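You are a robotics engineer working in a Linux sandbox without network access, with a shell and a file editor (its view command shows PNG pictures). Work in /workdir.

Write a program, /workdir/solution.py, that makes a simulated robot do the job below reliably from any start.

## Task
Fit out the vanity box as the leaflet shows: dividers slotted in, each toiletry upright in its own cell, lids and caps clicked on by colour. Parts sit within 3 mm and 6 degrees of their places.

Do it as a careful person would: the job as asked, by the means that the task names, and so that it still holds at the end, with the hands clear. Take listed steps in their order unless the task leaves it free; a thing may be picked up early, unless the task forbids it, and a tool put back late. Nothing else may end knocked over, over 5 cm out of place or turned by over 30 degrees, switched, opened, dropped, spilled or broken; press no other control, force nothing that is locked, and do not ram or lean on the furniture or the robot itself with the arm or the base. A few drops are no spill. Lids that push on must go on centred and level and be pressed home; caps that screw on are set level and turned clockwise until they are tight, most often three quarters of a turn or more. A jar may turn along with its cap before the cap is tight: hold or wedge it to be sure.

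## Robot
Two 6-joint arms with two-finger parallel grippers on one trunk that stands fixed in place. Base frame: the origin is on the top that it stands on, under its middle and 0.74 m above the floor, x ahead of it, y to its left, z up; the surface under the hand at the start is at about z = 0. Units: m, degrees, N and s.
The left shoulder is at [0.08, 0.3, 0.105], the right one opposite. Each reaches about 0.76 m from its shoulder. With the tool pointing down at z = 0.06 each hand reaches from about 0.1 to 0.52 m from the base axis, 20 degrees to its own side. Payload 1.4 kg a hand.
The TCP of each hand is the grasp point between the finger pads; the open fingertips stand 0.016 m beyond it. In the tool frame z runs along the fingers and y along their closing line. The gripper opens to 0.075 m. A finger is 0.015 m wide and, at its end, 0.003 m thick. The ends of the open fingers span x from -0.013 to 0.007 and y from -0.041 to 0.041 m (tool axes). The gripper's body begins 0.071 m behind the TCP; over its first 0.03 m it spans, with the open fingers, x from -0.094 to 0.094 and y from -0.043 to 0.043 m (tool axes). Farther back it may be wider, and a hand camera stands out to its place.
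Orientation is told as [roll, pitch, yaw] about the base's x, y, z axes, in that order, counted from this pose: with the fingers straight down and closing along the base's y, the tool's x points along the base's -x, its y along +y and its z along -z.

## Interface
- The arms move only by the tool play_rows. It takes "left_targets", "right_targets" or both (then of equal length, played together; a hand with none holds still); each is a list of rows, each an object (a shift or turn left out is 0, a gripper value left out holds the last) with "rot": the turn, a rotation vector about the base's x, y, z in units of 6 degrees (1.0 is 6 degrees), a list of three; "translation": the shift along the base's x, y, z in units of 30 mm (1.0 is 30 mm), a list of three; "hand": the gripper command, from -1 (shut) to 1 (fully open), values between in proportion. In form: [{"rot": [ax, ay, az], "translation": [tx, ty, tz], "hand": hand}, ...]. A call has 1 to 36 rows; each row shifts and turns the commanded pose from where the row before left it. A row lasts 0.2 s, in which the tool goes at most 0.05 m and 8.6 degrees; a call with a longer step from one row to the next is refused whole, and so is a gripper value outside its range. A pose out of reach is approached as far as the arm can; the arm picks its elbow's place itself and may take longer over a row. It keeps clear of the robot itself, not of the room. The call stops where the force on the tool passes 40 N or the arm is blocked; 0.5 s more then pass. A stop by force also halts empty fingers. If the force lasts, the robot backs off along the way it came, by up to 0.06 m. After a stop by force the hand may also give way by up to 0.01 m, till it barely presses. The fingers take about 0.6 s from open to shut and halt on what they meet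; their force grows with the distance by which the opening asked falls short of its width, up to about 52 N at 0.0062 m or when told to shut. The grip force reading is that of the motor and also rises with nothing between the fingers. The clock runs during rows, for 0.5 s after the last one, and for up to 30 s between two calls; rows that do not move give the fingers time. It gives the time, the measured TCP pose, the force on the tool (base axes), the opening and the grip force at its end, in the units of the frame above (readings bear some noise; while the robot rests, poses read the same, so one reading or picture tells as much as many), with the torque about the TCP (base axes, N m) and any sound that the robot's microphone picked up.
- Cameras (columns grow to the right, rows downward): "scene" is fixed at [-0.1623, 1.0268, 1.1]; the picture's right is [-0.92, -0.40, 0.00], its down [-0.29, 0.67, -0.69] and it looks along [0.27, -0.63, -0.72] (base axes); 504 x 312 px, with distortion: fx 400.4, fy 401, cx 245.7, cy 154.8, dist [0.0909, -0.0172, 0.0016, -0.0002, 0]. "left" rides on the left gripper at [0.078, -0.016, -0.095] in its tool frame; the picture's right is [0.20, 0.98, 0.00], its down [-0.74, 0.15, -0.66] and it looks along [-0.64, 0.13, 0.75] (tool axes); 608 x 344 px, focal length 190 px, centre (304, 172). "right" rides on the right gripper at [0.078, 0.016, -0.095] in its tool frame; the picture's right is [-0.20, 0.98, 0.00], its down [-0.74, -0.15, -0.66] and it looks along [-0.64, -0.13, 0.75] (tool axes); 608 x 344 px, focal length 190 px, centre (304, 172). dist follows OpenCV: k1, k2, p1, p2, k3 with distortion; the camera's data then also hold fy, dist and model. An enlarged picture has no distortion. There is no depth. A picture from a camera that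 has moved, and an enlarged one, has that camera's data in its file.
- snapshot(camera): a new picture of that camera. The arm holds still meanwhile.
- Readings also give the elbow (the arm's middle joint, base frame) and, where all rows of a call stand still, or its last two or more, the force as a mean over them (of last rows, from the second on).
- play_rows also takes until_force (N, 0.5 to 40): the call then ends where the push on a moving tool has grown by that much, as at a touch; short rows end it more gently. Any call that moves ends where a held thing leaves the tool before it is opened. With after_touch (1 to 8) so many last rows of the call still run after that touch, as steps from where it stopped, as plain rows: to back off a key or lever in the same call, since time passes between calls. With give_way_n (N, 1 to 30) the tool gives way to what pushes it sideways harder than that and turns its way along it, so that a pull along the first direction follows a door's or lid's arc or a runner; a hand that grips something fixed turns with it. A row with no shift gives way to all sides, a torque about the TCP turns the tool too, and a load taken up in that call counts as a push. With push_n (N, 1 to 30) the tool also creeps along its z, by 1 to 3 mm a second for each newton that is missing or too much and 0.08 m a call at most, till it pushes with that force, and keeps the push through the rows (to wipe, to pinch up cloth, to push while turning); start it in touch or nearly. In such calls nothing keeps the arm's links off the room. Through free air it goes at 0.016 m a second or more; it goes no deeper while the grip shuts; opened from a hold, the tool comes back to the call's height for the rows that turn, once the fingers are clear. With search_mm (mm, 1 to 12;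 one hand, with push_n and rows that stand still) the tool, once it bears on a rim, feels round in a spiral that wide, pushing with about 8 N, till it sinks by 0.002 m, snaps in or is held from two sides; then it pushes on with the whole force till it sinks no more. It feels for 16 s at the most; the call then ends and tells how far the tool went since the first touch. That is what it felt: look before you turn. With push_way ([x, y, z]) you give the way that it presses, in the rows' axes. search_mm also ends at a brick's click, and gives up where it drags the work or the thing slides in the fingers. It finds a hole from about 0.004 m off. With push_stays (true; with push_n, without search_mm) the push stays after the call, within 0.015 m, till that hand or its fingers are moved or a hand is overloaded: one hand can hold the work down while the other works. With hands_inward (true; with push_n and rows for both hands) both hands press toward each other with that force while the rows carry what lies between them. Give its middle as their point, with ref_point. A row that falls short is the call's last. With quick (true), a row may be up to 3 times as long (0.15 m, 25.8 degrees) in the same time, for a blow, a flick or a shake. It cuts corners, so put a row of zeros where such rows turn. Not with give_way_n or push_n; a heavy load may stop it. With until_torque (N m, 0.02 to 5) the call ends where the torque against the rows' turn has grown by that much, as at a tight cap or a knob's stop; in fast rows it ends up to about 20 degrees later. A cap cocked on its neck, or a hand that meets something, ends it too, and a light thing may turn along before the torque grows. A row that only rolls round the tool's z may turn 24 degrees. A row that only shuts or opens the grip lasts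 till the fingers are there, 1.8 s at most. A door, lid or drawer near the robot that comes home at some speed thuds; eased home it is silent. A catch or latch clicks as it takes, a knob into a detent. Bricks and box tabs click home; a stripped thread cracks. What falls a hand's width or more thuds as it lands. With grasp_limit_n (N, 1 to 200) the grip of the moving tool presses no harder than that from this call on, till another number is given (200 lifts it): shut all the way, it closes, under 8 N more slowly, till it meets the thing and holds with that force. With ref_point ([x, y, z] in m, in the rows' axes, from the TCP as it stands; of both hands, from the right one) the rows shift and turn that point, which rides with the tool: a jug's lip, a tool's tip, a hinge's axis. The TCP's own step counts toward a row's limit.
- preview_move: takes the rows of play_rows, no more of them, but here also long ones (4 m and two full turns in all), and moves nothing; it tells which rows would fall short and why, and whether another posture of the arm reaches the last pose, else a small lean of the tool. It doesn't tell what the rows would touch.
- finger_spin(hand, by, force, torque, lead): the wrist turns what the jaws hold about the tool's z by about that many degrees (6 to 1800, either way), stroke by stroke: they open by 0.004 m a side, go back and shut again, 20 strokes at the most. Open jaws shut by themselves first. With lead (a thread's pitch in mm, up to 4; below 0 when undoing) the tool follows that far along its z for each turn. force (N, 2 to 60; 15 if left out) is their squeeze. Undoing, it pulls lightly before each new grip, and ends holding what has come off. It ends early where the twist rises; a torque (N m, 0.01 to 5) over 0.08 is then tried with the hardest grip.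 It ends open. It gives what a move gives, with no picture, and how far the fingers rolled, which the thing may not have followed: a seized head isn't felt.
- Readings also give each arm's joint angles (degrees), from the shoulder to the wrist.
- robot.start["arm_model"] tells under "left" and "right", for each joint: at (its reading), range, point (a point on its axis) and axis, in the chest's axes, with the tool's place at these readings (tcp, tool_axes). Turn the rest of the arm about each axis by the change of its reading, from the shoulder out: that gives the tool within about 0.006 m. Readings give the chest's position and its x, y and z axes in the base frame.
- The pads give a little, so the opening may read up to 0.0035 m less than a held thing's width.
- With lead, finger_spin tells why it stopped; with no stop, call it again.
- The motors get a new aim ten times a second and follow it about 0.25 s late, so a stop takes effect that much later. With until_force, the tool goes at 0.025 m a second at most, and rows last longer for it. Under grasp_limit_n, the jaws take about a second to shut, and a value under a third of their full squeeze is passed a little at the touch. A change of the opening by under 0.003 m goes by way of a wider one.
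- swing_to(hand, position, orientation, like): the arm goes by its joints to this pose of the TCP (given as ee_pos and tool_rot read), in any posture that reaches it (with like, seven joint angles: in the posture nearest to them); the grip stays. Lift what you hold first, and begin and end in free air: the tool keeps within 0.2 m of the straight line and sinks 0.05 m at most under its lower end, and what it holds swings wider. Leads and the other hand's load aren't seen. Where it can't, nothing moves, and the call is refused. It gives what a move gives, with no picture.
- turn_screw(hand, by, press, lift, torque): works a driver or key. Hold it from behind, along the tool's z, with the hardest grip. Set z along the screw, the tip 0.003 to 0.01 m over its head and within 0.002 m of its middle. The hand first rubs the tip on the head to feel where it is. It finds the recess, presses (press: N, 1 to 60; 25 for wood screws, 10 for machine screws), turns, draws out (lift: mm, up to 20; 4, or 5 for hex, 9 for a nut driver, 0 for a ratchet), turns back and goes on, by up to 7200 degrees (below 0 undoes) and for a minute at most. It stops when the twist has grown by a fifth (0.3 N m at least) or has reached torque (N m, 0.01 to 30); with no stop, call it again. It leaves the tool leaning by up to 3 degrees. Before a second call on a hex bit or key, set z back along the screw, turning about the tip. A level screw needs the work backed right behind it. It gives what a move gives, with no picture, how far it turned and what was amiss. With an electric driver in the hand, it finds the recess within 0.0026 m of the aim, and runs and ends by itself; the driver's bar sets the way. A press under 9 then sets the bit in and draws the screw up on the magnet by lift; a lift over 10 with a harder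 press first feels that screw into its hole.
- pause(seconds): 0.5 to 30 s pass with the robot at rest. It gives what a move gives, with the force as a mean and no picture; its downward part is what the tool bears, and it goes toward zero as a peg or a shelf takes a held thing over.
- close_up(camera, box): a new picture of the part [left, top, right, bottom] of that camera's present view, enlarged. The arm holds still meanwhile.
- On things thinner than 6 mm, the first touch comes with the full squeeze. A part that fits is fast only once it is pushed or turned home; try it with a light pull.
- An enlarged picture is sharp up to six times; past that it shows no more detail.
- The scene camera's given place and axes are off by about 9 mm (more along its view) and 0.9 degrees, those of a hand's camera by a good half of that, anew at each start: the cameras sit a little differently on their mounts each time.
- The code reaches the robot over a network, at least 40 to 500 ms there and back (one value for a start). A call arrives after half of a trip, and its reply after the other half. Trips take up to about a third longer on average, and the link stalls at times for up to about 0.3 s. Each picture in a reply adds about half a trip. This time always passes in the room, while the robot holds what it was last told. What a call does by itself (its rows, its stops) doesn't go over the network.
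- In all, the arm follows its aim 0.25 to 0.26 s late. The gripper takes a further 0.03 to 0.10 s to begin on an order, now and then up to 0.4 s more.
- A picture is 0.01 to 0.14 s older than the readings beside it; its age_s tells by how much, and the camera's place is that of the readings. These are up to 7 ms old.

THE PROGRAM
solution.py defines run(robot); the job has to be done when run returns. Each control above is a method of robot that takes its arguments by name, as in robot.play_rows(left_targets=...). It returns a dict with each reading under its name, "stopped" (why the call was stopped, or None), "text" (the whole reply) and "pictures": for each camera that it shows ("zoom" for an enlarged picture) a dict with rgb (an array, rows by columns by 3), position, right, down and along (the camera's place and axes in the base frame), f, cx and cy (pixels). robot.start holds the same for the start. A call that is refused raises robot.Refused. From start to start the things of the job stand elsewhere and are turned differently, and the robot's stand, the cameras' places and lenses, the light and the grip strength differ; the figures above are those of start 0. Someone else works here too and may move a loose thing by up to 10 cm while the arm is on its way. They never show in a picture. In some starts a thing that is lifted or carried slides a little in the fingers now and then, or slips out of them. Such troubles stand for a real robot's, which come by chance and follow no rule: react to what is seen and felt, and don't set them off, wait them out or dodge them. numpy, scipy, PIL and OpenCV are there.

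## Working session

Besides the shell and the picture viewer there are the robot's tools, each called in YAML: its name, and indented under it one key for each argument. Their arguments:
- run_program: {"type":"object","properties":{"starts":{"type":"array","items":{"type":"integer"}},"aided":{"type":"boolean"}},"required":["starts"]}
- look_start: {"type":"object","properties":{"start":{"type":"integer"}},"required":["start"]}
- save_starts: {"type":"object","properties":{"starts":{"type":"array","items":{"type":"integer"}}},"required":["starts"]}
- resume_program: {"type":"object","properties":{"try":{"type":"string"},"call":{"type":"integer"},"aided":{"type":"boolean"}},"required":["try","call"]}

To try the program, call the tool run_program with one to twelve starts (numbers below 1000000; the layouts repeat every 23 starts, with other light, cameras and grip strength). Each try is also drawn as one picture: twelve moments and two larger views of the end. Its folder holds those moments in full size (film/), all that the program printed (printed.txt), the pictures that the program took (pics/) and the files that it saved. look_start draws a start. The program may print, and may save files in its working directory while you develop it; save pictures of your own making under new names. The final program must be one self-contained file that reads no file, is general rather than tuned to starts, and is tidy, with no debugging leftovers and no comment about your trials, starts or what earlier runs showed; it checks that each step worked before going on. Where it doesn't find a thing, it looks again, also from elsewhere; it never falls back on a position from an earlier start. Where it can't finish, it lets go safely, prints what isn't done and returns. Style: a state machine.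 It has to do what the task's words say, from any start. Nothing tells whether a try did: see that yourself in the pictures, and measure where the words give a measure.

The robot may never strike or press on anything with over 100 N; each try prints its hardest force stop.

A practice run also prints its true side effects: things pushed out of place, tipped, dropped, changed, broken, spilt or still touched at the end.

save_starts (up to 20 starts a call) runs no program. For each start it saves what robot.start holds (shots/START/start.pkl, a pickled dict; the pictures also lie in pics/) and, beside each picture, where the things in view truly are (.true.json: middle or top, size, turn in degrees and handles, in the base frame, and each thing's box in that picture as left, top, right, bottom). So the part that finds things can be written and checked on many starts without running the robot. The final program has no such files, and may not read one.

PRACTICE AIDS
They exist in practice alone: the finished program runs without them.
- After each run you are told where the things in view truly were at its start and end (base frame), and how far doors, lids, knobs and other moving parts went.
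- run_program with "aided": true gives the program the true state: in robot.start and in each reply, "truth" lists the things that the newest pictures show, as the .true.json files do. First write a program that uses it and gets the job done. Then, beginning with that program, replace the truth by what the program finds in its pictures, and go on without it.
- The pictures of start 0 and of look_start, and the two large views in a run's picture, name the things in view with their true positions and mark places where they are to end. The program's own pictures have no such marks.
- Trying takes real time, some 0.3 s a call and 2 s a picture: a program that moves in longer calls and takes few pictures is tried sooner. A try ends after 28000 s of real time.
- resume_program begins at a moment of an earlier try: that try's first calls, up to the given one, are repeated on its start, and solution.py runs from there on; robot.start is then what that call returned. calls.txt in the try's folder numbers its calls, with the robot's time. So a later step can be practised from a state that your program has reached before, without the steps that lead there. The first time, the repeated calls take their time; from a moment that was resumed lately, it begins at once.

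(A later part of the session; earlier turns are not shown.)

```bash
cd /workdir && cat src/g_arm.py
```

```text
# ---------------------------------------------------------------- the arms

class Trouble(Exception):
    """A step did not go as planned."""


class OutOfBounds(Trouble):
    """The robot would not make a move in full, so it was not begun."""


class BoxLost(Trouble):
    """The box does not show where it was."""


class Link:
    """The connection to the robot: its arms, its latest readings, the covers heard to snap on, and the pose each hand was last told."""

    def __init__(self, robot):
        self.robot, self.reading, self.snaps = robot, dict(robot.start), 0
        self.aims = {side: self.measured(side) for side in SIDES}
        self.arms = [Arm(self, side) for side in SIDES]

    def measured(self, side):
        R = Rotation.from_euler("xyz", self.reading[side + "_tool_rot"], degrees=True).as_matrix()
        return pose(self.reading[side + "_ee_pos"], R @ DOWN)

    def call(self, control, **arguments):
        reply = getattr(self.robot, control)(**arguments)
        self.reading.update(reply)
        heard = str(reply.get("heard"))
        self.snaps += ("snap" in heard or "click" in heard) - ("pop" in heard)
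        for arm in self.arms:
            if reply["stopped"] or "now the measured one" in reply["text"] or arm.side + " hand out of reach" in reply["text"]:
                self.aims[arm.side], arm.drift = self.measured(arm.side), np.zeros(6)
        return reply

    def play(self, side, rows, aim, **options):
        """Plays rows that end at an aim, and returns why the robot stopped (None if it did not)."""
        before, self.aims[side] = self.aims[side], aim
        try:
            return self.call("play_rows", **{side + "_targets": rows}, **options)["stopped"]
        except self.robot.Refused:
            self.aims[side] = before
            raise


def in_steps(poses):
    """The poses, with more between those that are too far apart for one row."""
    steps = [poses[0]]
    for start, end in zip(poses, poses[1:]):
        twist = twist_to(start, end)
        count = int(max(norm(twist[:3]) / 0.048, norm(twist[3:]) / (8.3 * DEG))) + 1
        steps += [nudged(start, twist * k / count) for k in range(1, count + 1)]
    return np.array(steps)


def rows_for(poses):
    return [{"translation": (step[:3] / 0.03).tolist(), "rot": (step[3:] / (6 * DEG)).tolist()}
            for step in twist_to(poses[:-1], poses[1:])]


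def camera_pose(picture):
    axes = np.array([picture["right"], picture["down"], picture["along"]]).T
    return pose(picture["position"], Rotation.from_matrix(axes).as_matrix())


# How far a joint trails its aim: unloaded, and for each N m that it bears.
FRICTION = np.array([0.24, 0.22, 0.19, 0.52, 0.42, 0.36]) * DEG
LOAD_FRICTION = np.array([0, 0.07, 0.07, 0.07, 0.3, 0]) * DEG
PRESLIDE = 0.1 * DEG
STIFFNESS = np.array([80, 80, 80, 10, 10, 10])  # N m for each radian that a joint is held off its aim
LEVEL = np.array([1, 1, 0.4])  # in placing things, height matters less than the rest
SUBSETS = np.array(list(itertools.product((0.0, 1.0), repeat=6)))

# What calibration finds for an arm: the joints' offsets, their give per N m, and the twists of its foot and camera.
OFFSET, GIVE, FOOT, MOUNT = (slice(k, k + 6) for k in range(0, 24, 6))
USUAL_ERRORS = np.r_[np.zeros(6), np.array([0, 0.05, 0.2, 0.3, 1, 0]) * DEG, np.zeros(12)]
ERROR_SPREAD = np.r_[[2.5 * DEG] * 6, np.array([0.01, 0.06, 0.12, 0.3, 0.7, 0.01]) * DEG,
                     [6 * MM] * 3, 0.8 * DEG, 0.8 * DEG, 0.01 * DEG, [5 * MM] * 3, [0.5 * DEG] * 3]


class Arm:
    """One arm. Postures are true joint angles; the motors' readings differ from them by the calibrated errors."""

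    def __init__(self, link, side):
        self.link, self.side = link, side
        picture = link.reading["pictures"][side]
        self.given_mount = inv(link.measured(side)) @ camera_pose(picture)
        self.focal, self.centre = picture["f"], np.array([picture["cx"], picture["cy"]]) - 0.5
        self.size = np.array(picture["rgb"].shape[1::-1])
        self.errors, self.white = USUAL_ERRORS.copy(), np.full(3, 140.0)
        self.held, self.hold, self.drift = None, None, np.zeros(6)

    # -- where it is

    def slack(self, motors, errors):
        return errors[OFFSET] + errors[GIVE] * weight_torques(self.side, motors)

    def foot(self, errors):
        stand = pose(shoulder_axis(self.side))
        return nudged(stand, errors[FOOT]) @ inv(stand)

    def camera_for(self, motors, errors):
        hand = self.foot(errors) @ forward(self.side, motors + self.slack(motors, errors))
        return hand @ nudged(self.given_mount, errors[MOUNT])

    @property
    def base(self):
        return self.foot(self.errors)

    @property
    def mount(self):
        return nudged(self.given_mount, self.errors[MOUNT])

    @property
    def motors(self):
        return inverse(self.side, self.link.measured(self.side))

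    @property
    def posture(self):
        return self.posture_at(self.motors)

    @property
    def hand(self):
        return self.hand_at(self.posture)

    @property
    def width(self):
        return self.link.reading[self.side + "_width"]

    def posture_at(self, motors):
        return motors + self.slack(motors, self.errors)

    def hand_at(self, q):
        return self.base @ forward(self.side, q)

    def posture_for(self, T):
        return inverse(self.side, inv(self.base) @ T)

    def motors_for(self, q):
        return q - self.slack(q - self.slack(q, self.errors), self.errors)

    def room(self, q):
        return joint_room(self.motors_for(q))

    def limbs(self, q, margin=0.0):
        return Thing("arm", Balls(apply(self.base, link_balls(self.side, q)), LINK_RADII + margin), np.eye(4))

    def body(self, q, width, margin=0.0):
        """The arm as an obstacle."""
        centres, radii = hand_balls(self.side, round(width / MM))
        hand = Thing("hand", Balls(centres[radii > 0], radii[radii > 0] + margin), self.hand_at(q))
        return [self.limbs(q, margin), hand] + hand_things(self.side, hand.T, width)[:2]

    # -- moving

    def send(self, aims, opening=None, **options):
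        """Plays the joints' aims, one a row; longer moves are first put to the robot, which may find them out of bounds."""
        poses = [nudged(T, -self.drift) for T in forward(self.side, np.clip(aims, JOINT_LOW, JOINT_HIGH))]
        poses = in_steps([self.link.aims[self.side]] + poses)
        if len(poses) > 5:
            keys = np.unique(np.linspace(0, len(poses) - 1, 37).round().astype(int))
            verdict = self.link.robot.preview_move(**{self.side + "_targets": rows_for(poses[keys])})["text"]
            if "fall short" in verdict:
                say("preview", self.side, verdict[verdict.find("(row"):][:90], len(keys))  # dev
                raise OutOfBounds("the robot would not get there")
        for first in range(0, len(poses) - 1, 36):
            batch = poses[first:first + 37]
            self.play(rows_for(batch), batch[-1], opening, **options)
            if norm(twist_to(self.link.aims[self.side], batch[-1])[:3]) > 0.03:
                raise Trouble("the robot did not get there")

    def play(self, rows, aim, opening=None, **options):
        if opening is not None:
            rows[0]["hand"] = float(np.clip(2 * opening / WIDEST - 1, -1, 1))
        stopped = self.link.play(self.side, rows, aim, **options)
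        if self.held:
            self.held.T = self.hand @ self.hold
        if stopped:
            raise Trouble(stopped)

    def friction(self, motors):
        return FRICTION + LOAD_FRICTION * np.abs(weight_torques(self.side, motors))

    def give(self, motors, point, force):
        """How far the joints' aims must lie beyond them for a point in the tool's frame to bear down with so many N."""
        points, axes, T = chain(self.side, motors)
        return np.sum(np.cross(apply(T, point)[..., None, :] - points, -force * EZ) * axes, -1) / STIFFNESS

    def bearing(self, motors):
        """The aims at which the joints, without friction, would stay as they are under the load in the hand."""
        return motors + (self.give(motors, apply(self.hold, self.held.middle), -self.held.weight) if self.held else 0)

    @property
    def aims(self):
        aims = inverse(self.side, nudged(self.link.aims[self.side], self.drift))
        return self.motors if np.isnan(aims).any() else aims

    @property
    def lead(self):
        """How far each joint's aim is ahead of it."""
        return self.aims - self.bearing(self.motors)

    def draw(self, postures, **options):
        """Draws the joints through postures, one a row, with their aims ahead by as much as friction holds them back.

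        The robot's aim drifts a little from what it is told; afterwards the joints' lag shows by how much.
        """
        path = np.vstack([self.motors, self.motors_for(np.array(postures))])
        frictions = self.friction(path)
        leads = [np.clip(self.lead, -frictions[0], frictions[0])]
        for step, friction in zip(np.diff(path, axis=0), frictions[1:]):
            leads.append(np.sign(step) * friction + (leads[-1] - np.sign(step) * friction) * np.exp(-np.abs(step) / PRESLIDE))
        self.send(self.bearing(path[1:]) + leads[1:], **options)
        lead, friction, moved = leads[-1], frictions[-1], self.motors - path[0]
        slid = (np.abs(lead) > 0.8 * friction) & ((moved * np.sign(lead) > 1.5 * PRESLIDE) | (np.ptp(path, axis=0) > 2 * DEG))
        lag = np.where(slid, lead, np.clip(self.lead, -friction, friction))
        drift = twist_to(self.link.aims[self.side], forward(self.side, self.bearing(self.motors) + lag))
        self.drift = drift / max(1, norm(drift[:3]) / (14 * MM), norm(drift[3:]) / (3.5 * DEG))
        if len(postures) > 1: LINES.append(f"      drift {self.side[0]} {(drift * U6).round(1)} {self.held.name if self.held else ''} z{np.sign(forward(self.side, path[-1])[2, 3] - forward(self.side, path[max(0, len(path) - 4)])[2, 3])} q3 {self.motors[2] / DEG:.0f}")  # dev
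        if norm(forward(self.side, self.motors)[:3, 3] - forward(self.side, path[-1])[:3, 3]) > 22 * MM:
            raise Trouble("something holds the hand back")

    def paced(self, postures, speeds):
        """One posture a row along a path; speeds are the shares of full speed between its postures."""
        postures = np.array(postures)
        steps = twist_to(forward(self.side, postures[:-1]), forward(self.side, postures[1:]))
        rows = np.max([norm(steps[:, :3]) / 0.04, norm(steps[:, 3:]) / (6.5 * DEG),
                       np.abs(np.diff(postures, axis=0)).max(1) / (8 * DEG)], 0) / speeds
        marks = np.r_[0, np.cumsum(rows + 1e-9)]
        pace = np.r_[0.4, 0.75, np.ones(max(0, int(np.ceil(marks[-1] - 2.2)))), 0.7, 0.35] if marks[-1] > 1 else np.ones(1)
        times = np.cumsum(pace) / pace.sum() * marks[-1]
        return np.array([np.interp(times, marks, joint) for joint in postures.T]).T

    def follow(self, postures, speeds=1.0, **options):
        """Goes along a path that begins where the arm is."""
        rows = self.paced([self.posture, *postures], speeds)
        self.draw([*rows, rows[-1]], **options)

    def line_to(self, T):
        """Postures along the straight line to a pose."""
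        start = self.hand
        twist = twist_to(start, T)
        count = int(max(norm(twist[:3]) / (8 * MM), norm(twist[3:]) / (3 * DEG))) + 1
        postures = self.posture_for(np.array([nudged(start, twist * k / count) for k in range(1, count + 1)]))
        if self.room(postures).min() < -0.5 * DEG:
            raise Trouble("a pose is out of reach")
        return postures

    def glide(self, T, speed=0.4, **options):
        """Moves straight to a pose."""
        self.follow(self.line_to(T), speed, **options)

    def miss(self, T, points):
        """How far the worst of some points, given in the tool's frame, is from where the pose T would put it."""
        return norm((apply(self.hand, points) - apply(T, points)) * LEVEL).max()

    def nudge(self, T, points):
        """A step toward a pose close by. A joint that moves lands a little off, so only those move that are worth it."""
        arms = apply(self.hand, points) - self.hand[:3, 3]
        twists = np.kron(np.eye(2), self.base[:3, :3]) @ jacobian(self.side, self.posture)
        J = ((twists[:3].T[:, None] + np.cross(twists[3:].T[:, None], arms)) * LEVEL).reshape(6, -1).T
        wanted, options = ((apply(T, points) - apply(self.hand, points)) * LEVEL).ravel(), []
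        friction, lead = self.friction(self.motors), self.lead
        for moving in SUBSETS:
            A = J * moving
            step = np.linalg.solve(A.T @ A + len(points) * (0.3 * MM / DEG) ** 2 * np.eye(6), A.T @ wanted)
            scatter = moving * (0.03 * DEG + 0.12 * np.abs(np.sign(step) * friction - lead))
            options.append((np.sum((A @ step - wanted) ** 2) + np.sum((J * scatter) ** 2), step))
        return min(options, key=lambda each: each[0])[1]

    def settle(self, T, points, tolerance=0.8 * MM, tries=6):
        """Works the joints toward a pose nearby until the points are within the tolerance."""
        for _ in range(tries):
            if self.miss(T, points) < tolerance:
                return
            if self.miss(T, points) > 10 * MM:
                self.glide(T)
            else:
                self.draw([self.posture + self.nudge(T, points)])

    def press(self, T, point, force):
        """Keeps the hand at a pose while a point in the tool's frame bears down with so many N."""
        motors = self.motors_for(self.posture_for(T))
        give, friction = self.give(motors, point, force), self.friction(motors)
        self.send(np.linspace(self.aims, motors + give + np.clip(give, -friction, friction), 4)[1:])

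    def relax(self):
        """Stops pushing, wherever the hand is."""
        if (np.abs(self.lead) > 1.5 * self.friction(self.motors)).any():
            self.send(self.motors[None])

    def swing_up(self):
        """Lifts the hand a little by its joints, after which its aim is known."""
        T = forward(self.side, rise(self, self.motors, 0.02)[-1])
        angles = Rotation.from_matrix(T[:3, :3] @ DOWN).as_euler("xyz", degrees=True)
        self.link.call("swing_to", hand=self.side, position=T[:3, 3].tolist(), orientation=angles.tolist())
        self.link.aims[self.side], self.drift = T, np.zeros(6)

    def open_to(self, width, **options):
        self.play([{}], self.link.aims[self.side], width, **options)

    # -- seeing

    def look(self, points=None):
        """A picture from the hand's camera, enlarged round the points if there are any."""
        T, box = self.hand @ self.mount, None
        if points is not None:
            uv = np.clip(project(apply(inv(T), points), self.focal, self.centre), 0, self.size)
            half = min(0.5, max(0.1, ((np.ptp(uv, axis=0) / 2 + 12) / self.size).max())) * self.size
            middle = np.clip((uv.min(0) + uv.max(0)) / 2, half, self.size - half)
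            if half[0] < 0.45 * self.size[0]:
                box = [int(x) for x in np.r_[middle - half, middle + half]]
        if box:
            picture = self.link.call("close_up", camera=self.side, box=box)["pictures"]["zoom"]
        else:
            picture = self.link.call("snapshot", camera=self.side)["pictures"][self.side]
        return Shot(picture, self, None if points is None else norm(points.mean(0) - T[:3, 3]))


FINEST = 0.33 * MM


class Shot(View):
    """A view from a hand, with the readings at which it was taken; at the given distance it is no finer than is of use."""

    def __init__(self, picture, arm, distance=None):
        scale = np.clip(np.round(8 * distance / FINEST / picture["f"]) / 8, 0.25, 1) if distance else 1
        rgb = cv2.resize(picture["rgb"], None, fx=scale, fy=scale, interpolation=cv2.INTER_AREA)
        super().__init__(rgb, scale * picture["f"], scale * np.array([picture["cx"], picture["cy"]]) - 0.5, None, arm.white)
        self.arm, self.stance = arm, {each: (each.motors, each.width) for each in arm.link.arms}
        self.place()

    def place(self):
        """Works out where the camera and the robot were, by the present calibration."""
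        self.robot = []
        for arm, (motors, width) in self.stance.items():
            q = arm.posture_at(motors)
            if arm is self.arm:
                self.T, self.riders = arm.hand_at(q) @ arm.mount, hand_things(arm.side, inv(arm.mount), width)
            self.robot += [arm.limbs(q)] if arm is self.arm else arm.body(q, width)
```

```bash
cd /workdir && for n in 46 47 48 49 50 51 52 53; do echo == $n; grep -E "preview" runs/024_start$n/say.txt | cut -c1-170; done; for n in 49 52 53; do echo == $n; grep -v drift runs/024_start$n/say.txt | grep -E "check [FT]|TROUBLE|final|survey|lean|seek" | cut -c1-140 | (head -4; echo ...; tail -32) ; done
```

```text
== 46
[745] preview left (row 11: the arm would meet the robot's body; short by 0.01 m and 1.0 degrees; no clear po 14
[751] preview left (row 4: the arm would meet the robot's body; short by 0.006 m and 0.0 degrees; no clear po 9
[833] preview left (row 11: the arm would meet the robot's body; short by 0.006 m and 0.0 degrees; no clear p 14
== 47
[894] preview left (row 12: the arm would meet the other arm; short by 0.006 m and 0.0 degrees; no clear post 15
[904] preview left (row 25: the arm would meet the other arm; short by 0.007 m and 1.0 degrees; no clear post 27
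[905] preview left (row 31: the arm would meet the other arm; short by 0.008 m and 2.0 degrees; no clear post 33
[906] preview left (row 35: the arm would meet the other arm; short by 0.008 m and 1.0 degrees; no clear post 37
[911] preview left (row 1: the arm would meet the other arm; short by 0.013 m and 1.0 degrees; no clear postu 13
== 48
== 49
== 50
== 51
== 52
[910] preview right (row 11: the arm would meet the robot's body; short by 0.008 m and 0.0 degrees; no clear p 15
== 53
[1006] preview right (row 12: the arm would meet the robot's body; short by 0.005 m and 0.0 degrees; no clear p 15
[1043] preview left (row 7: the arm would meet the other arm; short by 0.009 m and 0.0 degrees; no clear postu 11
== 49
[48] == survey t=99
[91] survey []
[91] long divider left final [7.9 1.8 1.2] lean 8 [43.  0. 32.]
[149] check True [-0.1 -0.1 -0.6 -0.1  0.2  0. ] TRUE [-0.9  0.8 -0. ]
...
== 52
[49] == survey t=100
[89] survey []
[89] long divider left final [5.1 1.2 1.3] lean 16 [-3.  0. 32.]
[141] check True [-0.1 -0.  -0.6 -0.1 -0.1  0. ] TRUE [ 1.  -0.5 -0. ]
...
== 53
[47] == survey t=83
[88] survey []
[88] long divider left final [4.6 1.2 1.3] lean 8 [-2.  0. 32.]
[144] check True [ 0.  -0.2 -0.1 -0.  -0.  -0. ] TRUE [-0.3 -0.  -0. ]
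...
```

```bash
cd /workdir && cat src/k_room.py
```

```text
# ---------------------------------------------------------------- what is known to be where

def table_top(low, high):
    return Thing("table", Blocks([cuboid(*np.c_[low, high] / MM, (-20, -2), "table")]), np.eye(4))


def nearest_turn(part, T, like):
    """The pose T, turned about the part's own axis in a way that changes nothing, to come closest to another pose."""
    R = T[:3, :3].T @ like[:3, :3]
    angle = np.arctan2(R[1, 0] - R[0, 1], R[0, 0] + R[1, 1])
    return T @ flat_pose(0, 0, angle if part.round else np.pi * np.round(angle / np.pi))


LOOSE, FLAT = firmness(8, 10), firmness((8, 8, 1.5), (0.4, 0.4, 10))
STANDING, REGISTERED = firmness((3, 3, 0.4), (0.4, 0.4, 3)), firmness(0.35, 0.05)


class Room:
    """The things on the table as last seen, and the walls behind it and to its right."""

    def __init__(self, rng):
        self.rng = rng
        self.box = Thing("vanity box", box_shape(), paint="felt")
        self.leaflet = Thing("leaflet", leaflet_shape(), paint="paper")
        self.boards = [Thing("board", board_shape(rails), paint="board") for rails in (True, False)]
        self.parts = leaflet_parts()
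        self.stands = [post(0, 0, 52, 45), post(0, 0, 42, 900)]
        for s in SIDES.values():
            self.stands += [post(0.06, 0.3 * s, 42, 100), slab("stand", (22, 98), (300 * s - 102, 300 * s + 102), (0, 12))]
        self.any_leaflet = slab("leaflet", (470, 900), (-900, 900), (0, 900))
        self.any_part, self.unsure = slab("part", (-100, 800), (-900, 900), (-900, 120)), True
        self.box_lost = False
        self.bound(0.66, -0.40)
        self.top = table_top((-0.2, -1.1), (1.0, 1.1))

    def things(self, *without):
        """All that is found on the table."""
        found = [thing for thing in [self.box, self.leaflet] + self.boards + self.parts if thing.T is not None]
        return self.stands + [thing for thing in found if thing not in without]

    def obstacles(self, *without):
        """The things, the walls, and the spaces in which something not yet found may stand."""
        unknown = [self.any_leaflet] * (self.leaflet.T is None) + [self.any_part] * self.unsure
        return self.things(*without) + self.walls + unknown

    def lift_for(self, part, T):
        """How far a part has to go straight up from a pose to be clear of the box or of its host."""
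        if part.kind == "cover":
            return 18 * MM
        return (RIM - FLOOR + (12 if part.kind == "divider" else 6)) * MM if self.in_box(T[:3, 3]) else 15 * MM

    def over(self, thing, point):
        return (np.abs(apply(inv(thing.T), point)[:2]) < thing.shape.bounds[1][:2]).all()

    def in_box(self, point):
        return self.over(self.box, point)

    def move_box(self, T, *without):
        """Puts the box, and what is in it, at a new pose."""
        move = T @ inv(self.box.T)
        for part in self.parts:
            if part.T is not None and part not in without and self.in_box(part.centre):
                part.T = move @ part.T
        self.box.T = T

    def ground(self, part):
        """Lowers or lifts a part outside the box onto the table or board that it must be resting on."""
        foot = part.corners[part.corners[:, 2].argmin()]
        edge = min(np.max(np.abs(apply(inv(board.T), foot)[:2]) - board.shape.bounds[1][:2]) for board in self.boards)
        levels = np.array([0.0] * int(edge > -8 * MM) + [BOARD_TOP * MM] * int(edge < 8 * MM))
        step = levels[np.abs(levels - foot[2]).argmin()] - foot[2]
        if step > -12 * MM and not self.in_box(part.centre):
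            part.T = shifted(part.T, step * EZ)

    def goal(self, part):
        return (part.host or self.box).T @ part.home

    def bound(self, back, right):
        """Sets where the walls begin."""
        self.back, self.right = back, right
        self.top = table_top(*self.table)
        self.walls = [slab("wall", (back / MM + 5, 1500), (-1500, 1500), (0, 1200)),
                      slab("wall", (-900, 1500), (-1500, right / MM - 5), (0, 1200)),
                      slab("next table", (-200, 900), (right / MM + 1210, 1800), (0, 120))]

    @property
    def table(self):
        """Two opposite corners of the table."""
        return np.array([-0.04, self.right]), np.array([self.back, self.right + 1.2])

    def evidence(self, shots, *without):
        return [Evidence(shot, self.things(*without) + [self.top]) for shot in shots]

    def best_of(self, evidence, thing, place, count):
        """The views that show most of a place."""
        points = np.r_[place[:2], 0.4 * thing.shape.bounds[1][2] + 0.01] + 0.5 * thing.reach * np.r_[np.eye(3)[:2], -np.eye(3)[:2], [[0, 0, 0]]]
        merit = np.array([each.votes(points, thing.cues)[1].mean() * each.view.f / norm(points[-1] - each.view.eye) for each in evidence])
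        return [evidence[k] for k in np.argsort(-merit)[:count] if merit[k] > 0]

    def refine(self, thing, shots, firm, stages=((0, 5), (0, 3), (0, 2))):
        """Fits a thing's edges in several views."""
        free = {thing: firm, **{shot: firmness(1, 0.25) for shot in shots[1:]}}
        cameras = [shot.T for shot in shots]
        fit = Fit(shots, self.things(thing) + [thing], free, (), stages)
        for shot, T in zip(shots, cameras):
            shot.T = T
        return fit

    def has_room(self, thing, *without):
        """Whether a thing's middle is over the table and not within another thing."""
        low, high = self.table
        others = [other.distance(thing.centre[None])[0] for other in self.things(*self.boards, *without)]
        return (low < thing.centre[:2]).all() and (thing.centre[:2] < high).all() and min(others) > 0.3 * np.ptp(thing.shape.bounds, axis=0).min()

    def candidates(self, evidence, thing, places, ground=(0.0, 0.0), turn=np.pi):
        """Poses near the places, each with its merit, best first."""
        found = []
        for place in places:
            best = self.best_of(evidence, thing, place, 8)
            for rest in thing.rests if best else ():
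                merit, T = search(best, thing, place, rest, self.rng, ground, turn)
                if self.has_room(thing.at(T), thing):
                    found.append((merit - 0.03 * (rest != UPRIGHT), T, best))
        return sorted(found, key=lambda each: -each[0])

    def find_box(self, shot, *without):
        """Seeks the box, with what is in it, round where it was; tells whether it shows."""
        within = [part for part in self.parts if part.T is not None and part not in without and self.in_box(part.centre)]
        marks = [self.box] + [part for part in within if part.kind == "divider" and part.placed]
        camera, found = shot.T, [(0.45, None)]
        moves = [flat_pose(*xy, yaw * DEG) for xy in itertools.product(np.arange(-0.1, 0.101, 0.008), repeat=2) for yaw in range(-30, 31, 6)]
        poses = self.box.T @ np.array(moves)
        evidence = self.evidence([shot], self.box, *within)
        merit = np.concatenate([weigh(evidence, self.box, batch) for batch in np.array_split(poses, 20)])
        for T in [self.box.T, *poses[np.argsort(-merit)[:24:3]]]:
            shot.T = self.box.T @ inv(T) @ camera
            fit = Fit([shot], marks + within[len(marks) - 1:], {shot: firmness(15, 3)}, marks, ((1, 7), (1, 4), (0, 5), (0, 2.5)))
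            found.append((fit.share[self.box] * (fit.length[self.box] > 200), camera @ inv(shot.T) @ self.box.T))
        shot.T, T = camera, max(found, key=lambda each: each[0])[1]
        if T is not None:
            self.move_box(flat_pose(*T[:2, 3], heading(T[:, 0])), *without)
            self.box_lost = False
        return T is not None

    def find_front(self, shots):
        """Turns the box so that the wall with the yellow plate is its front; tells whether the views leave no doubt."""
        wall = np.array([(x, -95.5, z) for x in range(-48, 49, 3) for z in (20, 23, 27, 30)]) * MM
        plate, beside = np.abs(wall[:, 0]) < 26 * MM, np.abs(wall[:, 0]) > 35 * MM
        poses, weights = [self.box.T @ flat_pose(0, 0, yaw) for yaw in (0, np.pi)], np.zeros(2)
        for shot, (k, T) in itertools.product(shots, enumerate(poses)):
            points = apply(T, wall)
            to, uv = points - shot.eye, shot.project(points)
            seen = shot.inside(uv) & (cast(shot.hiders + self.things(), shot.eye, unit(to))[1] > norm(to) - 3 * MM)
            if min(seen[plate].mean(), seen[beside].mean()) > 0.3:
                yellow = sample(shot.soft, uv[:, None])[:, 0] / shot.white @ [0, 1, -0.7] + 0.02
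                contrast = np.median(yellow[plate & seen]) / max(np.median(yellow[beside & seen]), 0.02)
                size = np.clip(np.mean(unit(to) @ T[:3, 1] * shot.f / norm(to)) / 200, 0, 1) ** 2
                weights[k] += size * np.clip((contrast - 1.45) / 0.4, -1, 1)
        self.box.T = poses[weights.argmax()]
        self.box.note = weights  # dev
        return np.ptp(weights) > 1.2

    def find_walls(self, shots):
        """The walls begin where a dark skirting runs along the table."""
        xs, ys = np.arange(0, 0.9, 0.005), self.box.T[1, 3] - np.arange(-0.55, 0.85, 0.005)
        votes, seen = tally(self.evidence(shots), ["skirting"], xs, ys, [0.0])[..., 0]
        beside = np.abs(np.abs(ys - self.box.T[1, 3]) - 0.42) < 0.1
        back = np.flatnonzero((votes[:, beside].sum(1) > 0.35 * seen[:, beside].sum(1) + 5) & (xs > 0.55))
        right = np.flatnonzero((votes[20:120].sum(0) > 0.4 * seen[20:120].sum(0) + 5) & (ys < min(-0.37, self.box.T[1, 3] - 0.5)))
        self.bound(xs[back[0]] if len(back) else self.back, ys[right[0]] if len(right) else self.right)

    def fit_fixture(self, thing, evidence, poses, least):
        """Gives a thing that stands flat the one of the poses at which its edges fit best, if they fit well enough."""
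        found = [(least, None)]
        for thing.T in poses:
            shots = [each.view for each in self.best_of(evidence, thing, thing.centre, 6)]
            fit = self.refine(thing, shots, firmness((25, 25, 0.1), (0.01, 0.01, 5)), ((2, 6), (2, 4), (1, 4), (0, 4), (0, 2.5)))
            found.append((fit.share[thing], thing.T))
        thing.T = max(found, key=lambda each: each[0])[1]

    def find_leaflet(self, shots):
        """Its foot is a line with paper right behind it and none before it."""
        evidence = self.evidence(shots, self.leaflet)
        xs, ys = np.arange(0.36, self.back, 0.005), self.box.T[1, 3] + np.arange(-0.5, 0.5, 0.005)
        votes, seen = tally(evidence, ["paper"], xs, ys, [7 * MM])[..., 0]
        pattern = np.full((11, 95), -1.0)
        pattern[5:, 5:-5] = 1
        score = cv2.filter2D(votes / (seen + 1), -1, pattern, borderType=cv2.BORDER_CONSTANT)
        i, j = np.unravel_index(score.argmax(), score.shape)
        self.fit_fixture(self.leaflet, evidence, [flat_pose(xs[i], ys[j] + aside) for aside in (0, -0.03, 0.03)], 0.6)

    def find_boards(self, shots):
        """The rack is to the left of the box, the plain board to its right."""
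        evidence, (low, high), y = self.evidence(shots, *self.boards), self.table, self.box.T[1, 3]
        for board, area in zip(self.boards, (((low[0], y), high), (low, (high[0], y)))):
            places = likely_places(evidence, board, *area, 1)
            self.fit_fixture(board, evidence, [T for _, T, _ in self.candidates(evidence, board, places * 2, turn=0.05)], 0.4)

    def find_dividers(self, shots):
        """The dividers begin in the slots of the rack."""
        evidence, rack = self.evidence(shots), self.boards[0]
        for part, x in zip(self.parts, RACK_SLOTS):
            part.T = rack.T @ flat_pose(x * MM, 0, np.pi / 2, BOARD_TOP * MM)
        for part in self.parts[:len(RACK_SLOTS)]:
            views = [each.view for each in self.best_of(evidence, part, part.centre, 6)]
            self.refine(part, views, firmness((2, 2, 1), (1, 1, 0.5)), ((0, 3), (0, 2)))

    def find_part(self, part, shots, low, high, level=BOARD_TOP):
        """Seeks a part within an area, up to some level in mm, by its paints; its edges decide among the best poses."""
        evidence = self.evidence(shots, part)
        found = self.candidates(evidence, part, likely_places(evidence, part, low, high, 3), (0.0, level * MM))
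        tried = [(0.0, None)]
        for merit, part.T, best in found[:4]:
            if merit > max(0.0, 0.6 * found[0][0]):
                fit = self.refine(part, [each.view for each in best[:5]], firmness((6, 6, 4), 15))
                merit = weigh(best, part, part.T[None])[0]
                if fit.share[part] > 0.3 and merit > 0:
                    tried.append((merit + 0.5 * fit.share[part], part.T))
        part.note, part.T = max(tried, key=lambda each: each[0])  # dev
        part.T = max(tried, key=lambda each: each[0])[1]
        if part.T is not None:
            self.ground(part)
            part.top_known = part.lettering is None

    def laid_flat(self, part, T):
        """The pose nearest to T at which a part rests flat on what is under its middle."""
        up, centre = T[2, :3], apply(T, part.middle)
        if part.round:
            face = np.sign(up[2]) * EZ if abs(up[2]) > 0.7 else unit(up * [1, 1, 0])
        else:
            face = np.sign(up) * (np.abs(up) == np.abs(up).max())
        on_board = any(self.over(board, centre) for board in self.boards)
        level = FLOOR if self.in_box(centre) else BOARD_TOP * on_board
        return grounded(part, centre[None], (rot(turn_between(T[:3, :3] @ face, EZ)) @ T[:3, :3])[None], [level * MM])[0]

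    def recognise(self, part, shot):
        """The pose at which a close view shows a part near where it was last seen, or None. A flat rest is preferred."""
        def trial(T, error, firm, bonus=0.0):
            thing = part.at(T)
            fit = Fit([shot], self.things(part) + [thing], {thing: firm}, (), stages_for(shot, thing, error))
            return fit.share[thing] + bonus, fit.length[thing], weigh(evidence, part, thing.T[None])[0], thing.T

        evidence, foot = self.evidence([shot], part), part.corners[:, 2].min()
        if part.kind == "divider" and self.stands_upright(part):
            tried = [trial(part.T, 8, firmness((4, 4, 2), (0.7, 0.7, 1.5)))]
        else:
            found = self.candidates(evidence, part, [part.centre[:2]], (foot - 8 * MM, foot + 5 * MM))
            tried = [trial(part.T, 8, LOOSE)] + [trial(T, 3, LOOSE) for merit, T, _ in found if merit > found[0][0] - 0.25]
            tried += [trial(self.laid_flat(part, T), 6, FLAT, 0.05) for T in [part.T] + [each[3] for each in tried[1:]]]
        longest = max(length for _, length, _, _ in tried) + 1
        share, _, merit, T = max(tried, key=lambda each: (each[0] - 0.3) * each[1] / longest + 0.5 * each[2])
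        say("recognise", [f"{s:.2f}/{n:.0f}/{m:.2f}/t{angle_between(T[:3, 2], EZ) / DEG:.0f}" for s, n, m, T in tried])  # dev
        if share < 0.38 or merit < -0.05:
            return None
        return T if part.lettering is None else self.right_way_up(part, T, shot)

    def right_way_up(self, part, T, shot):
        """T or its reverse, whichever puts the part's lettering where the view shows print; else the one it had before."""
        poses, inks = [T, part.reversed(T)], []
        points = np.array([apply(each, part.lettering) for each in poses])
        to, uv = points - shot.eye, shot.project(points)
        depth = cast(shot.hiders + self.things(part) + [part.at(T)], shot.eye, unit(to).reshape(-1, 3))[1].reshape(to.shape[:3])
        shown = (shot.inside(uv, 2) & (depth > norm(to) - 1.5 * MM) & (norm(np.diff(uv, axis=2)).min(2, keepdims=True) > 0.6)).all(2)
        for columns, seen in zip(uv, shown):
            if seen.sum() >= 5:
                colour = np.log(sample(shot.soft, columns[seen]) + 10)
                inks.append(np.abs(np.diff(colour, 2, axis=1)).mean())
        say("ink", np.round(inks, 4), shown.sum(1))  # dev
        if len(inks) == 2 and max(inks) > max(3 * min(inks), 0.04):
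            part.top_known = True
            return poses[np.argmax(inks)]
        along = T[:3, 2] @ part.T[:3, 2]
        part.top_known &= abs(along) > 0.7
        return poses[int(along < 0 and (part.top_known or not part.round))]

    def stands_upright(self, part):
        return part.T[2, 2] > np.cos(12 * DEG)

    def register(self, shot, *without):
        """Fits a camera's pose to the box and the dividers in it; tells whether that worked."""
        camera, marks = shot.T, [self.box] + [part for part in self.parts if part.kind == "divider" and part.placed]
        fit = Fit([shot], self.things(*without), {shot: firmness(8, 1.5)}, marks, stages_for(shot, self.box, 8))
        length = sum(fit.length.values())
        share = sum(fit.share[mark] * fit.length[mark] for mark in marks) / (length + 1)
        say("register", f"{share:.2f}/{length:.0f}", (twist_to(camera, shot.T) * U6).round(1))  # dev
        if share < 0.38 or length < 200:
            shot.T = camera
            return False
        return True

    def inspect(self, part, shots):
        """Finds a part near its place in the box; tells whether it shows there."""
        before, part.T = part.T, nearest_turn(part, self.goal(part), part.T)
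        if part.kind == "divider":
            free = {part: firmness((0.7, 0.7, 4), (0.7, 2, 0.3), part.T)}
        elif part.kind == "cover":
            free = {part: firmness((2, 2, 3), 3), part.host: STANDING}
        else:
            free = {part: STANDING}
        fit = Fit(shots, self.things(), {**free, **dict.fromkeys(shots, REGISTERED)}, (), stages_for(shots[0], part, 4))
        say("inspect", [f"{fit.share[p]:.2f}/{fit.length[p]:.0f}" for p in fit.share])  # dev
        if fit.share[part] < 0.35:
            part.T = before
        return part.T is not before

    def is_home(self, part, shift, turn=4.5 * DEG):
        goal = nearest_turn(part, self.goal(part), part.T)
        ends = np.array([-EX, EX]) * part.size[0] / 2 if part.kind == "divider" else np.zeros((1, 3))
        off = (apply(part.T, ends) - apply(goal, ends)) * (1 if part.kind in ("divider", "cover") else [1, 1, 0])
        return norm(off).max() < shift and norm(twist_to(goal, part.T)[3:]) < turn
```

```bash
cd /workdir && for n in 49 52 53; do echo == $n; grep -v drift runs/024_start$n/say.txt | grep -E "check [FT]|TROUBLE|final|survey|lean|== seek" | cut -c1-110 > /tmp/l.txt; case $n in 49) tail -14 /tmp/l.txt;; 52) sed -n 1,12p /tmp/l.txt; tail -18 /tmp/l.txt;; 53) tail -32 /tmp/l.txt;; esac; done; cat dev/hooks.py | head -70
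```

```text
== 49
[789] face clay pot right final [7.8 1.  2.6] lean 16 [-3.  0. 53.]
[830] check True [ 0.7  0.3  0.3 -0.1 -0.5  0. ] TRUE [0.4 0.1 0.5]
[830] cold cream lid right final [5.4 1.6 1.8] lean 0 [ 0.  0. 17.]
[881] check True [-0.8  0.6  1.   0.2  0.  -0. ] TRUE [ 0.6 -0.8 -1.8]
[881] balm lid right final [6.1 1.9 2. ] lean -8 [ 2.  0. 18.]
[926] check True [ 0.   1.2  0.8  0.1 -0.1 -0. ] TRUE [ 1.  -0.4 -1.8]
[926] == seek t=1318
[939] == seek t=1346
[949] == seek t=1365
[959] == seek t=1387
[970] == seek t=1412
[980] == seek t=1430
[989] == seek t=1446
[999] == seek t=1464
== 52
[49] == survey t=100
[89] survey []
[89] long divider left final [5.1 1.2 1.3] lean 16 [-3.  0. 32.]
[141] check True [-0.1 -0.  -0.6 -0.1 -0.1  0. ] TRUE [ 1.  -0.5 -0. ]
[141] long divider left final [5.6 1.2 1.2] lean -16 [ 3.  0. 32.]
[146] == seek t=253
[157] == seek t=268
[168] == seek t=291
[181] == seek t=312
[195] == seek t=349
[206] long divider left final [6.  1.5 1.2] lean -16 [ 3.  0. 32.]
[211] == seek t=378
[806] check True [-0.1  0.2  0.5  0.  -0.1  0. ] TRUE [0.1 0.9 0.5]
[806] face clay pot right final [6.3 0.8 2.8] lean 8 [-2.  0. 49.]
[842] check True [-0.2 -0.3  0.4 -0.4 -0.1  0. ] TRUE [-0.9 -0.5  0.5]
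[842] cold cream lid right final [5.6 1.9 1.7] lean 0 [ 0.  0. 17.]
[890] check True [-0.2 -0.2  1.3 -0.4 -0.  -0. ] no truth
[903] check True [-0.7  1.1  1.2  0.2 -0.1 -0. ] TRUE [-0.   1.3 -1.8]
[903] balm lid right final [6.  2.1 1.8] lean 0 [ 0.  0. 18.]
[910] TROUBLE the robot would not get there
[913] balm lid right final [6.2 2.2 1.8] lean -8 [ 2.  0. 18.]
[913] TROUBLE there is no room for the hand
[913] balm lid right final [7.  3.  1.8] lean -16 [ 3.  0. 18.]
[913] TROUBLE there is no room for the hand
[913] balm lid right final [7.8 3.3 1.8] lean -25 [ 5.  0. 17.]
[913] TROUBLE there is no room for the hand
[913] balm lid right final [8.1 3.5 1.8] lean -25 [ 5.  0. 17.]
[960] check True [-0.2  0.9  0.9  0.2 -0.2  0. ] TRUE [ 0.1  0.9 -1.8]
[960] face clay lid right final [6.2 2.1 1.9] lean -8 [ 2.  0. 18.]
[1024] check True [-0.   0.8  0.6  0.2  0.2  0. ] TRUE [-0.9 -0.5 -1.8]
== 53
[864] check True [ 0.4 -0.3  0.1  0.1 -0.1  0. ] TRUE [-0.4 -0.2  0.5]
[864] face clay pot right final [8.6 0.8 2.6] lean 25 [-5.  0. 52.]
[905] check True [ 1.5 -1.1  0.3  0.3 -0.  -0. ] TRUE [-2.4  0.7  0.5]
[905] cold cream lid left final [6.  1.6 2.1] lean -8 [ 2.  0. 18.]
[910] cold cream lid left final [6.4 1.6 2.1] lean -16 [ 3.  0. 18.]
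[963] check True [-0.6  0.2  0.7  0.3 -0.   0. ] TRUE [-0.   0.4 -1.8]
[963] balm lid left final [6.7 2.2 1.9] lean -16 [ 3.  0. 18.]
[968] == seek t=1277
[979] balm lid left final [6.7 2.3 1.9] lean -8 [ 2.  0. 18.]
[981] TROUBLE there is no room for the hand
[981] balm lid left final [7.8 2.3 1.9] lean -16 [ 3.  0. 18.]
[989] TROUBLE the fingers do not get round it
[993] balm lid left final [8.8 2.4 1.9] lean -35 [ 6.  0. 18.]
[993] TROUBLE there is no room for the hand
[997] balm lid right final [9.5 2.4 1.9] lean 35 [-6.  0. 20.]
[997] TROUBLE no clear way
[998] balm lid right final [9.8 2.4 1.9] lean 35 [-6.  0. 20.]
[1006] TROUBLE the robot would not get there
[1010] balm lid left final [9.1 2.3 1.9] lean 35 [-6.  0. 20.]
[1012] TROUBLE there is no room for the hand
[1012] balm lid left final [10.4  2.3  1.9] lean -8 [ 2.  0. 18.]
[1012] TROUBLE there is no room for the hand
[1012] face clay lid left final [9.6 2.6 1.8] lean -45 [ 8.  0. 17.]
[1024] TROUBLE the fingers do not get round it
[1029] face clay lid left final [9.6 2.5 1.8] lean 35 [-6.  0. 20.]
[1031] TROUBLE there is no room for the hand
[1035] face clay lid left final [10.2  2.5  1.8] lean 45 [-8.  0. 18.]
[1043] TROUBLE the robot would not get there
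[1047] face clay lid left final [12.3  2.5  1.8] lean 45 [-8.  0. 18.]
[1047] TROUBLE there is no room for the hand
[1047] face clay lid left final [12.7  2.5  1.8] lean -45 [ 8.  0. 17.]
[1059] TROUBLE the fingers do not get round it


# ---- development hooks
U6 = np.r_[[1e3] * 3, [1 / DEG] * 3]
LINES = []
def say(*a):
    t = REC.log[-1][2]['t'] if 'REC' in globals() and REC.log and not isinstance(REC.log[-1][2], str) and 't' in REC.log[-1][2] else 0
    with np.printoptions(suppress=True, linewidth=200): LINES.append(f"[{len(REC.log) + OFFSET0 if 'REC' in globals() else 0}] " + ' '.join(map(str, a)))
OFFSET0 = 0
def true_error(job, part):
    tr = job.rig.link.reading.get('truth')
    if not tr: return ''
    tr = tr['things'] if isinstance(tr, dict) else tr
    box = [t for t in tr if t['name'] == 'vanity box']; mine = [t for t in tr if t['name'] == part.name]
    if box: job.true_box = flat_pose(*box[0]['centre'][:2], box[0]['yaw'] * DEG)
    if not mine or not hasattr(job, 'true_box'): return 'no truth'
    want = apply((part.host.home @ part.home) if part.host else part.home, part.middle)
    e = min((apply(inv(job.true_box), np.array(t['centre'])) - want for t in mine), key=norm)
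    return f'TRUE {(e / MM).round(1)}'
STATES = {}
def checkpoint(job, state):
    import pickle
    room = job.room; things = [room.box, room.leaflet] + room.boards + room.parts
    leg = job.leg and {**job.leg.__dict__, 'arm': job.arms.index(job.leg.arm)}
    STATES[len(REC.log) + OFFSET0] = pickle.dumps(dict(state=state.__name__, T=[x.T for x in things], back=room.back, right=room.right, unsure=room.unsure,
        parts=[(p.placed, p.attempts, p.top_known, p.lost) for p in room.parts], witness=job.witness and job.arms.index(job.witness), snaps=(job.rig.link.snaps, job.snaps), part=job.part and room.parts.index(job.part), leg=leg, seen=getattr(job, 'seen', None),
        arms=[dict(errors=a.errors, white=a.white, given_mount=a.given_mount, focal=a.focal, centre=a.centre, size=a.size, drift=a.drift, hold=a.hold, held=a.held and room.parts.index(a.held)) for a in job.arms],
        aims=job.rig.link.aims, reading={k: v for k, v in job.rig.link.reading.items() if k not in ('pictures', 'truth')}))
    say('==', state.__name__, f"t={job.rig.link.reading['t']:.0f}")
    open('say.txt', 'w').write('\n'.join(LINES))
def restore(robot, S):
    class Proxy:
        Refused = robot.Refused
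        start = {**S['reading'], 'pictures': {s: dict(position=[0, 0, 0], right=EX, down=EY, along=EZ, f=1, cx=1, cy=1, rgb=np.zeros((2, 2, 3))) for s in SIDES}}
        def __getattr__(s, n): return getattr(robot, n)
    job = Job(Proxy()); room = job.room; room.bound(S['back'], S['right']); room.unsure = S['unsure']
    for x, T in zip([room.box, room.leaflet] + room.boards + room.parts, S['T']): x.T = T
    for p, x in zip(room.parts, S['parts']): p.placed, p.attempts, p.top_known, p.lost = (*x, p.top_known, False)[:4]
    for p in room.parts:
        if p.host and p.placed: p.host.wear_cover()
    job.witness = None if S.get('witness') is None else job.arms[S['witness']]; job.rig.link.snaps, job.snaps = S.get('snaps', (0, 0))
    for a, d in zip(job.arms, S['arms']): a.__dict__.update(d); a.held = None if d['held'] is None else room.parts[d['held']]
    job.rig.link.aims = S['aims']; job.part = None if S['part'] is None else room.parts[S['part']]; job.seen = S['seen']
    if S['leg']: job.leg = Leg.__new__(Leg); job.leg.__dict__.update(S['leg']); job.leg.arm = job.arms[S['leg']['arm']]
    return job, getattr(job, S['state'])

def resumed(robot, folder, call):
    global OFFSET0
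    import pickle
    OFFSET0 = call
    return restore(robot, pickle.loads(pickle.load(open(f'/workdir/runs/{folder}/log.pkl', 'rb'))['states'][call]))
```

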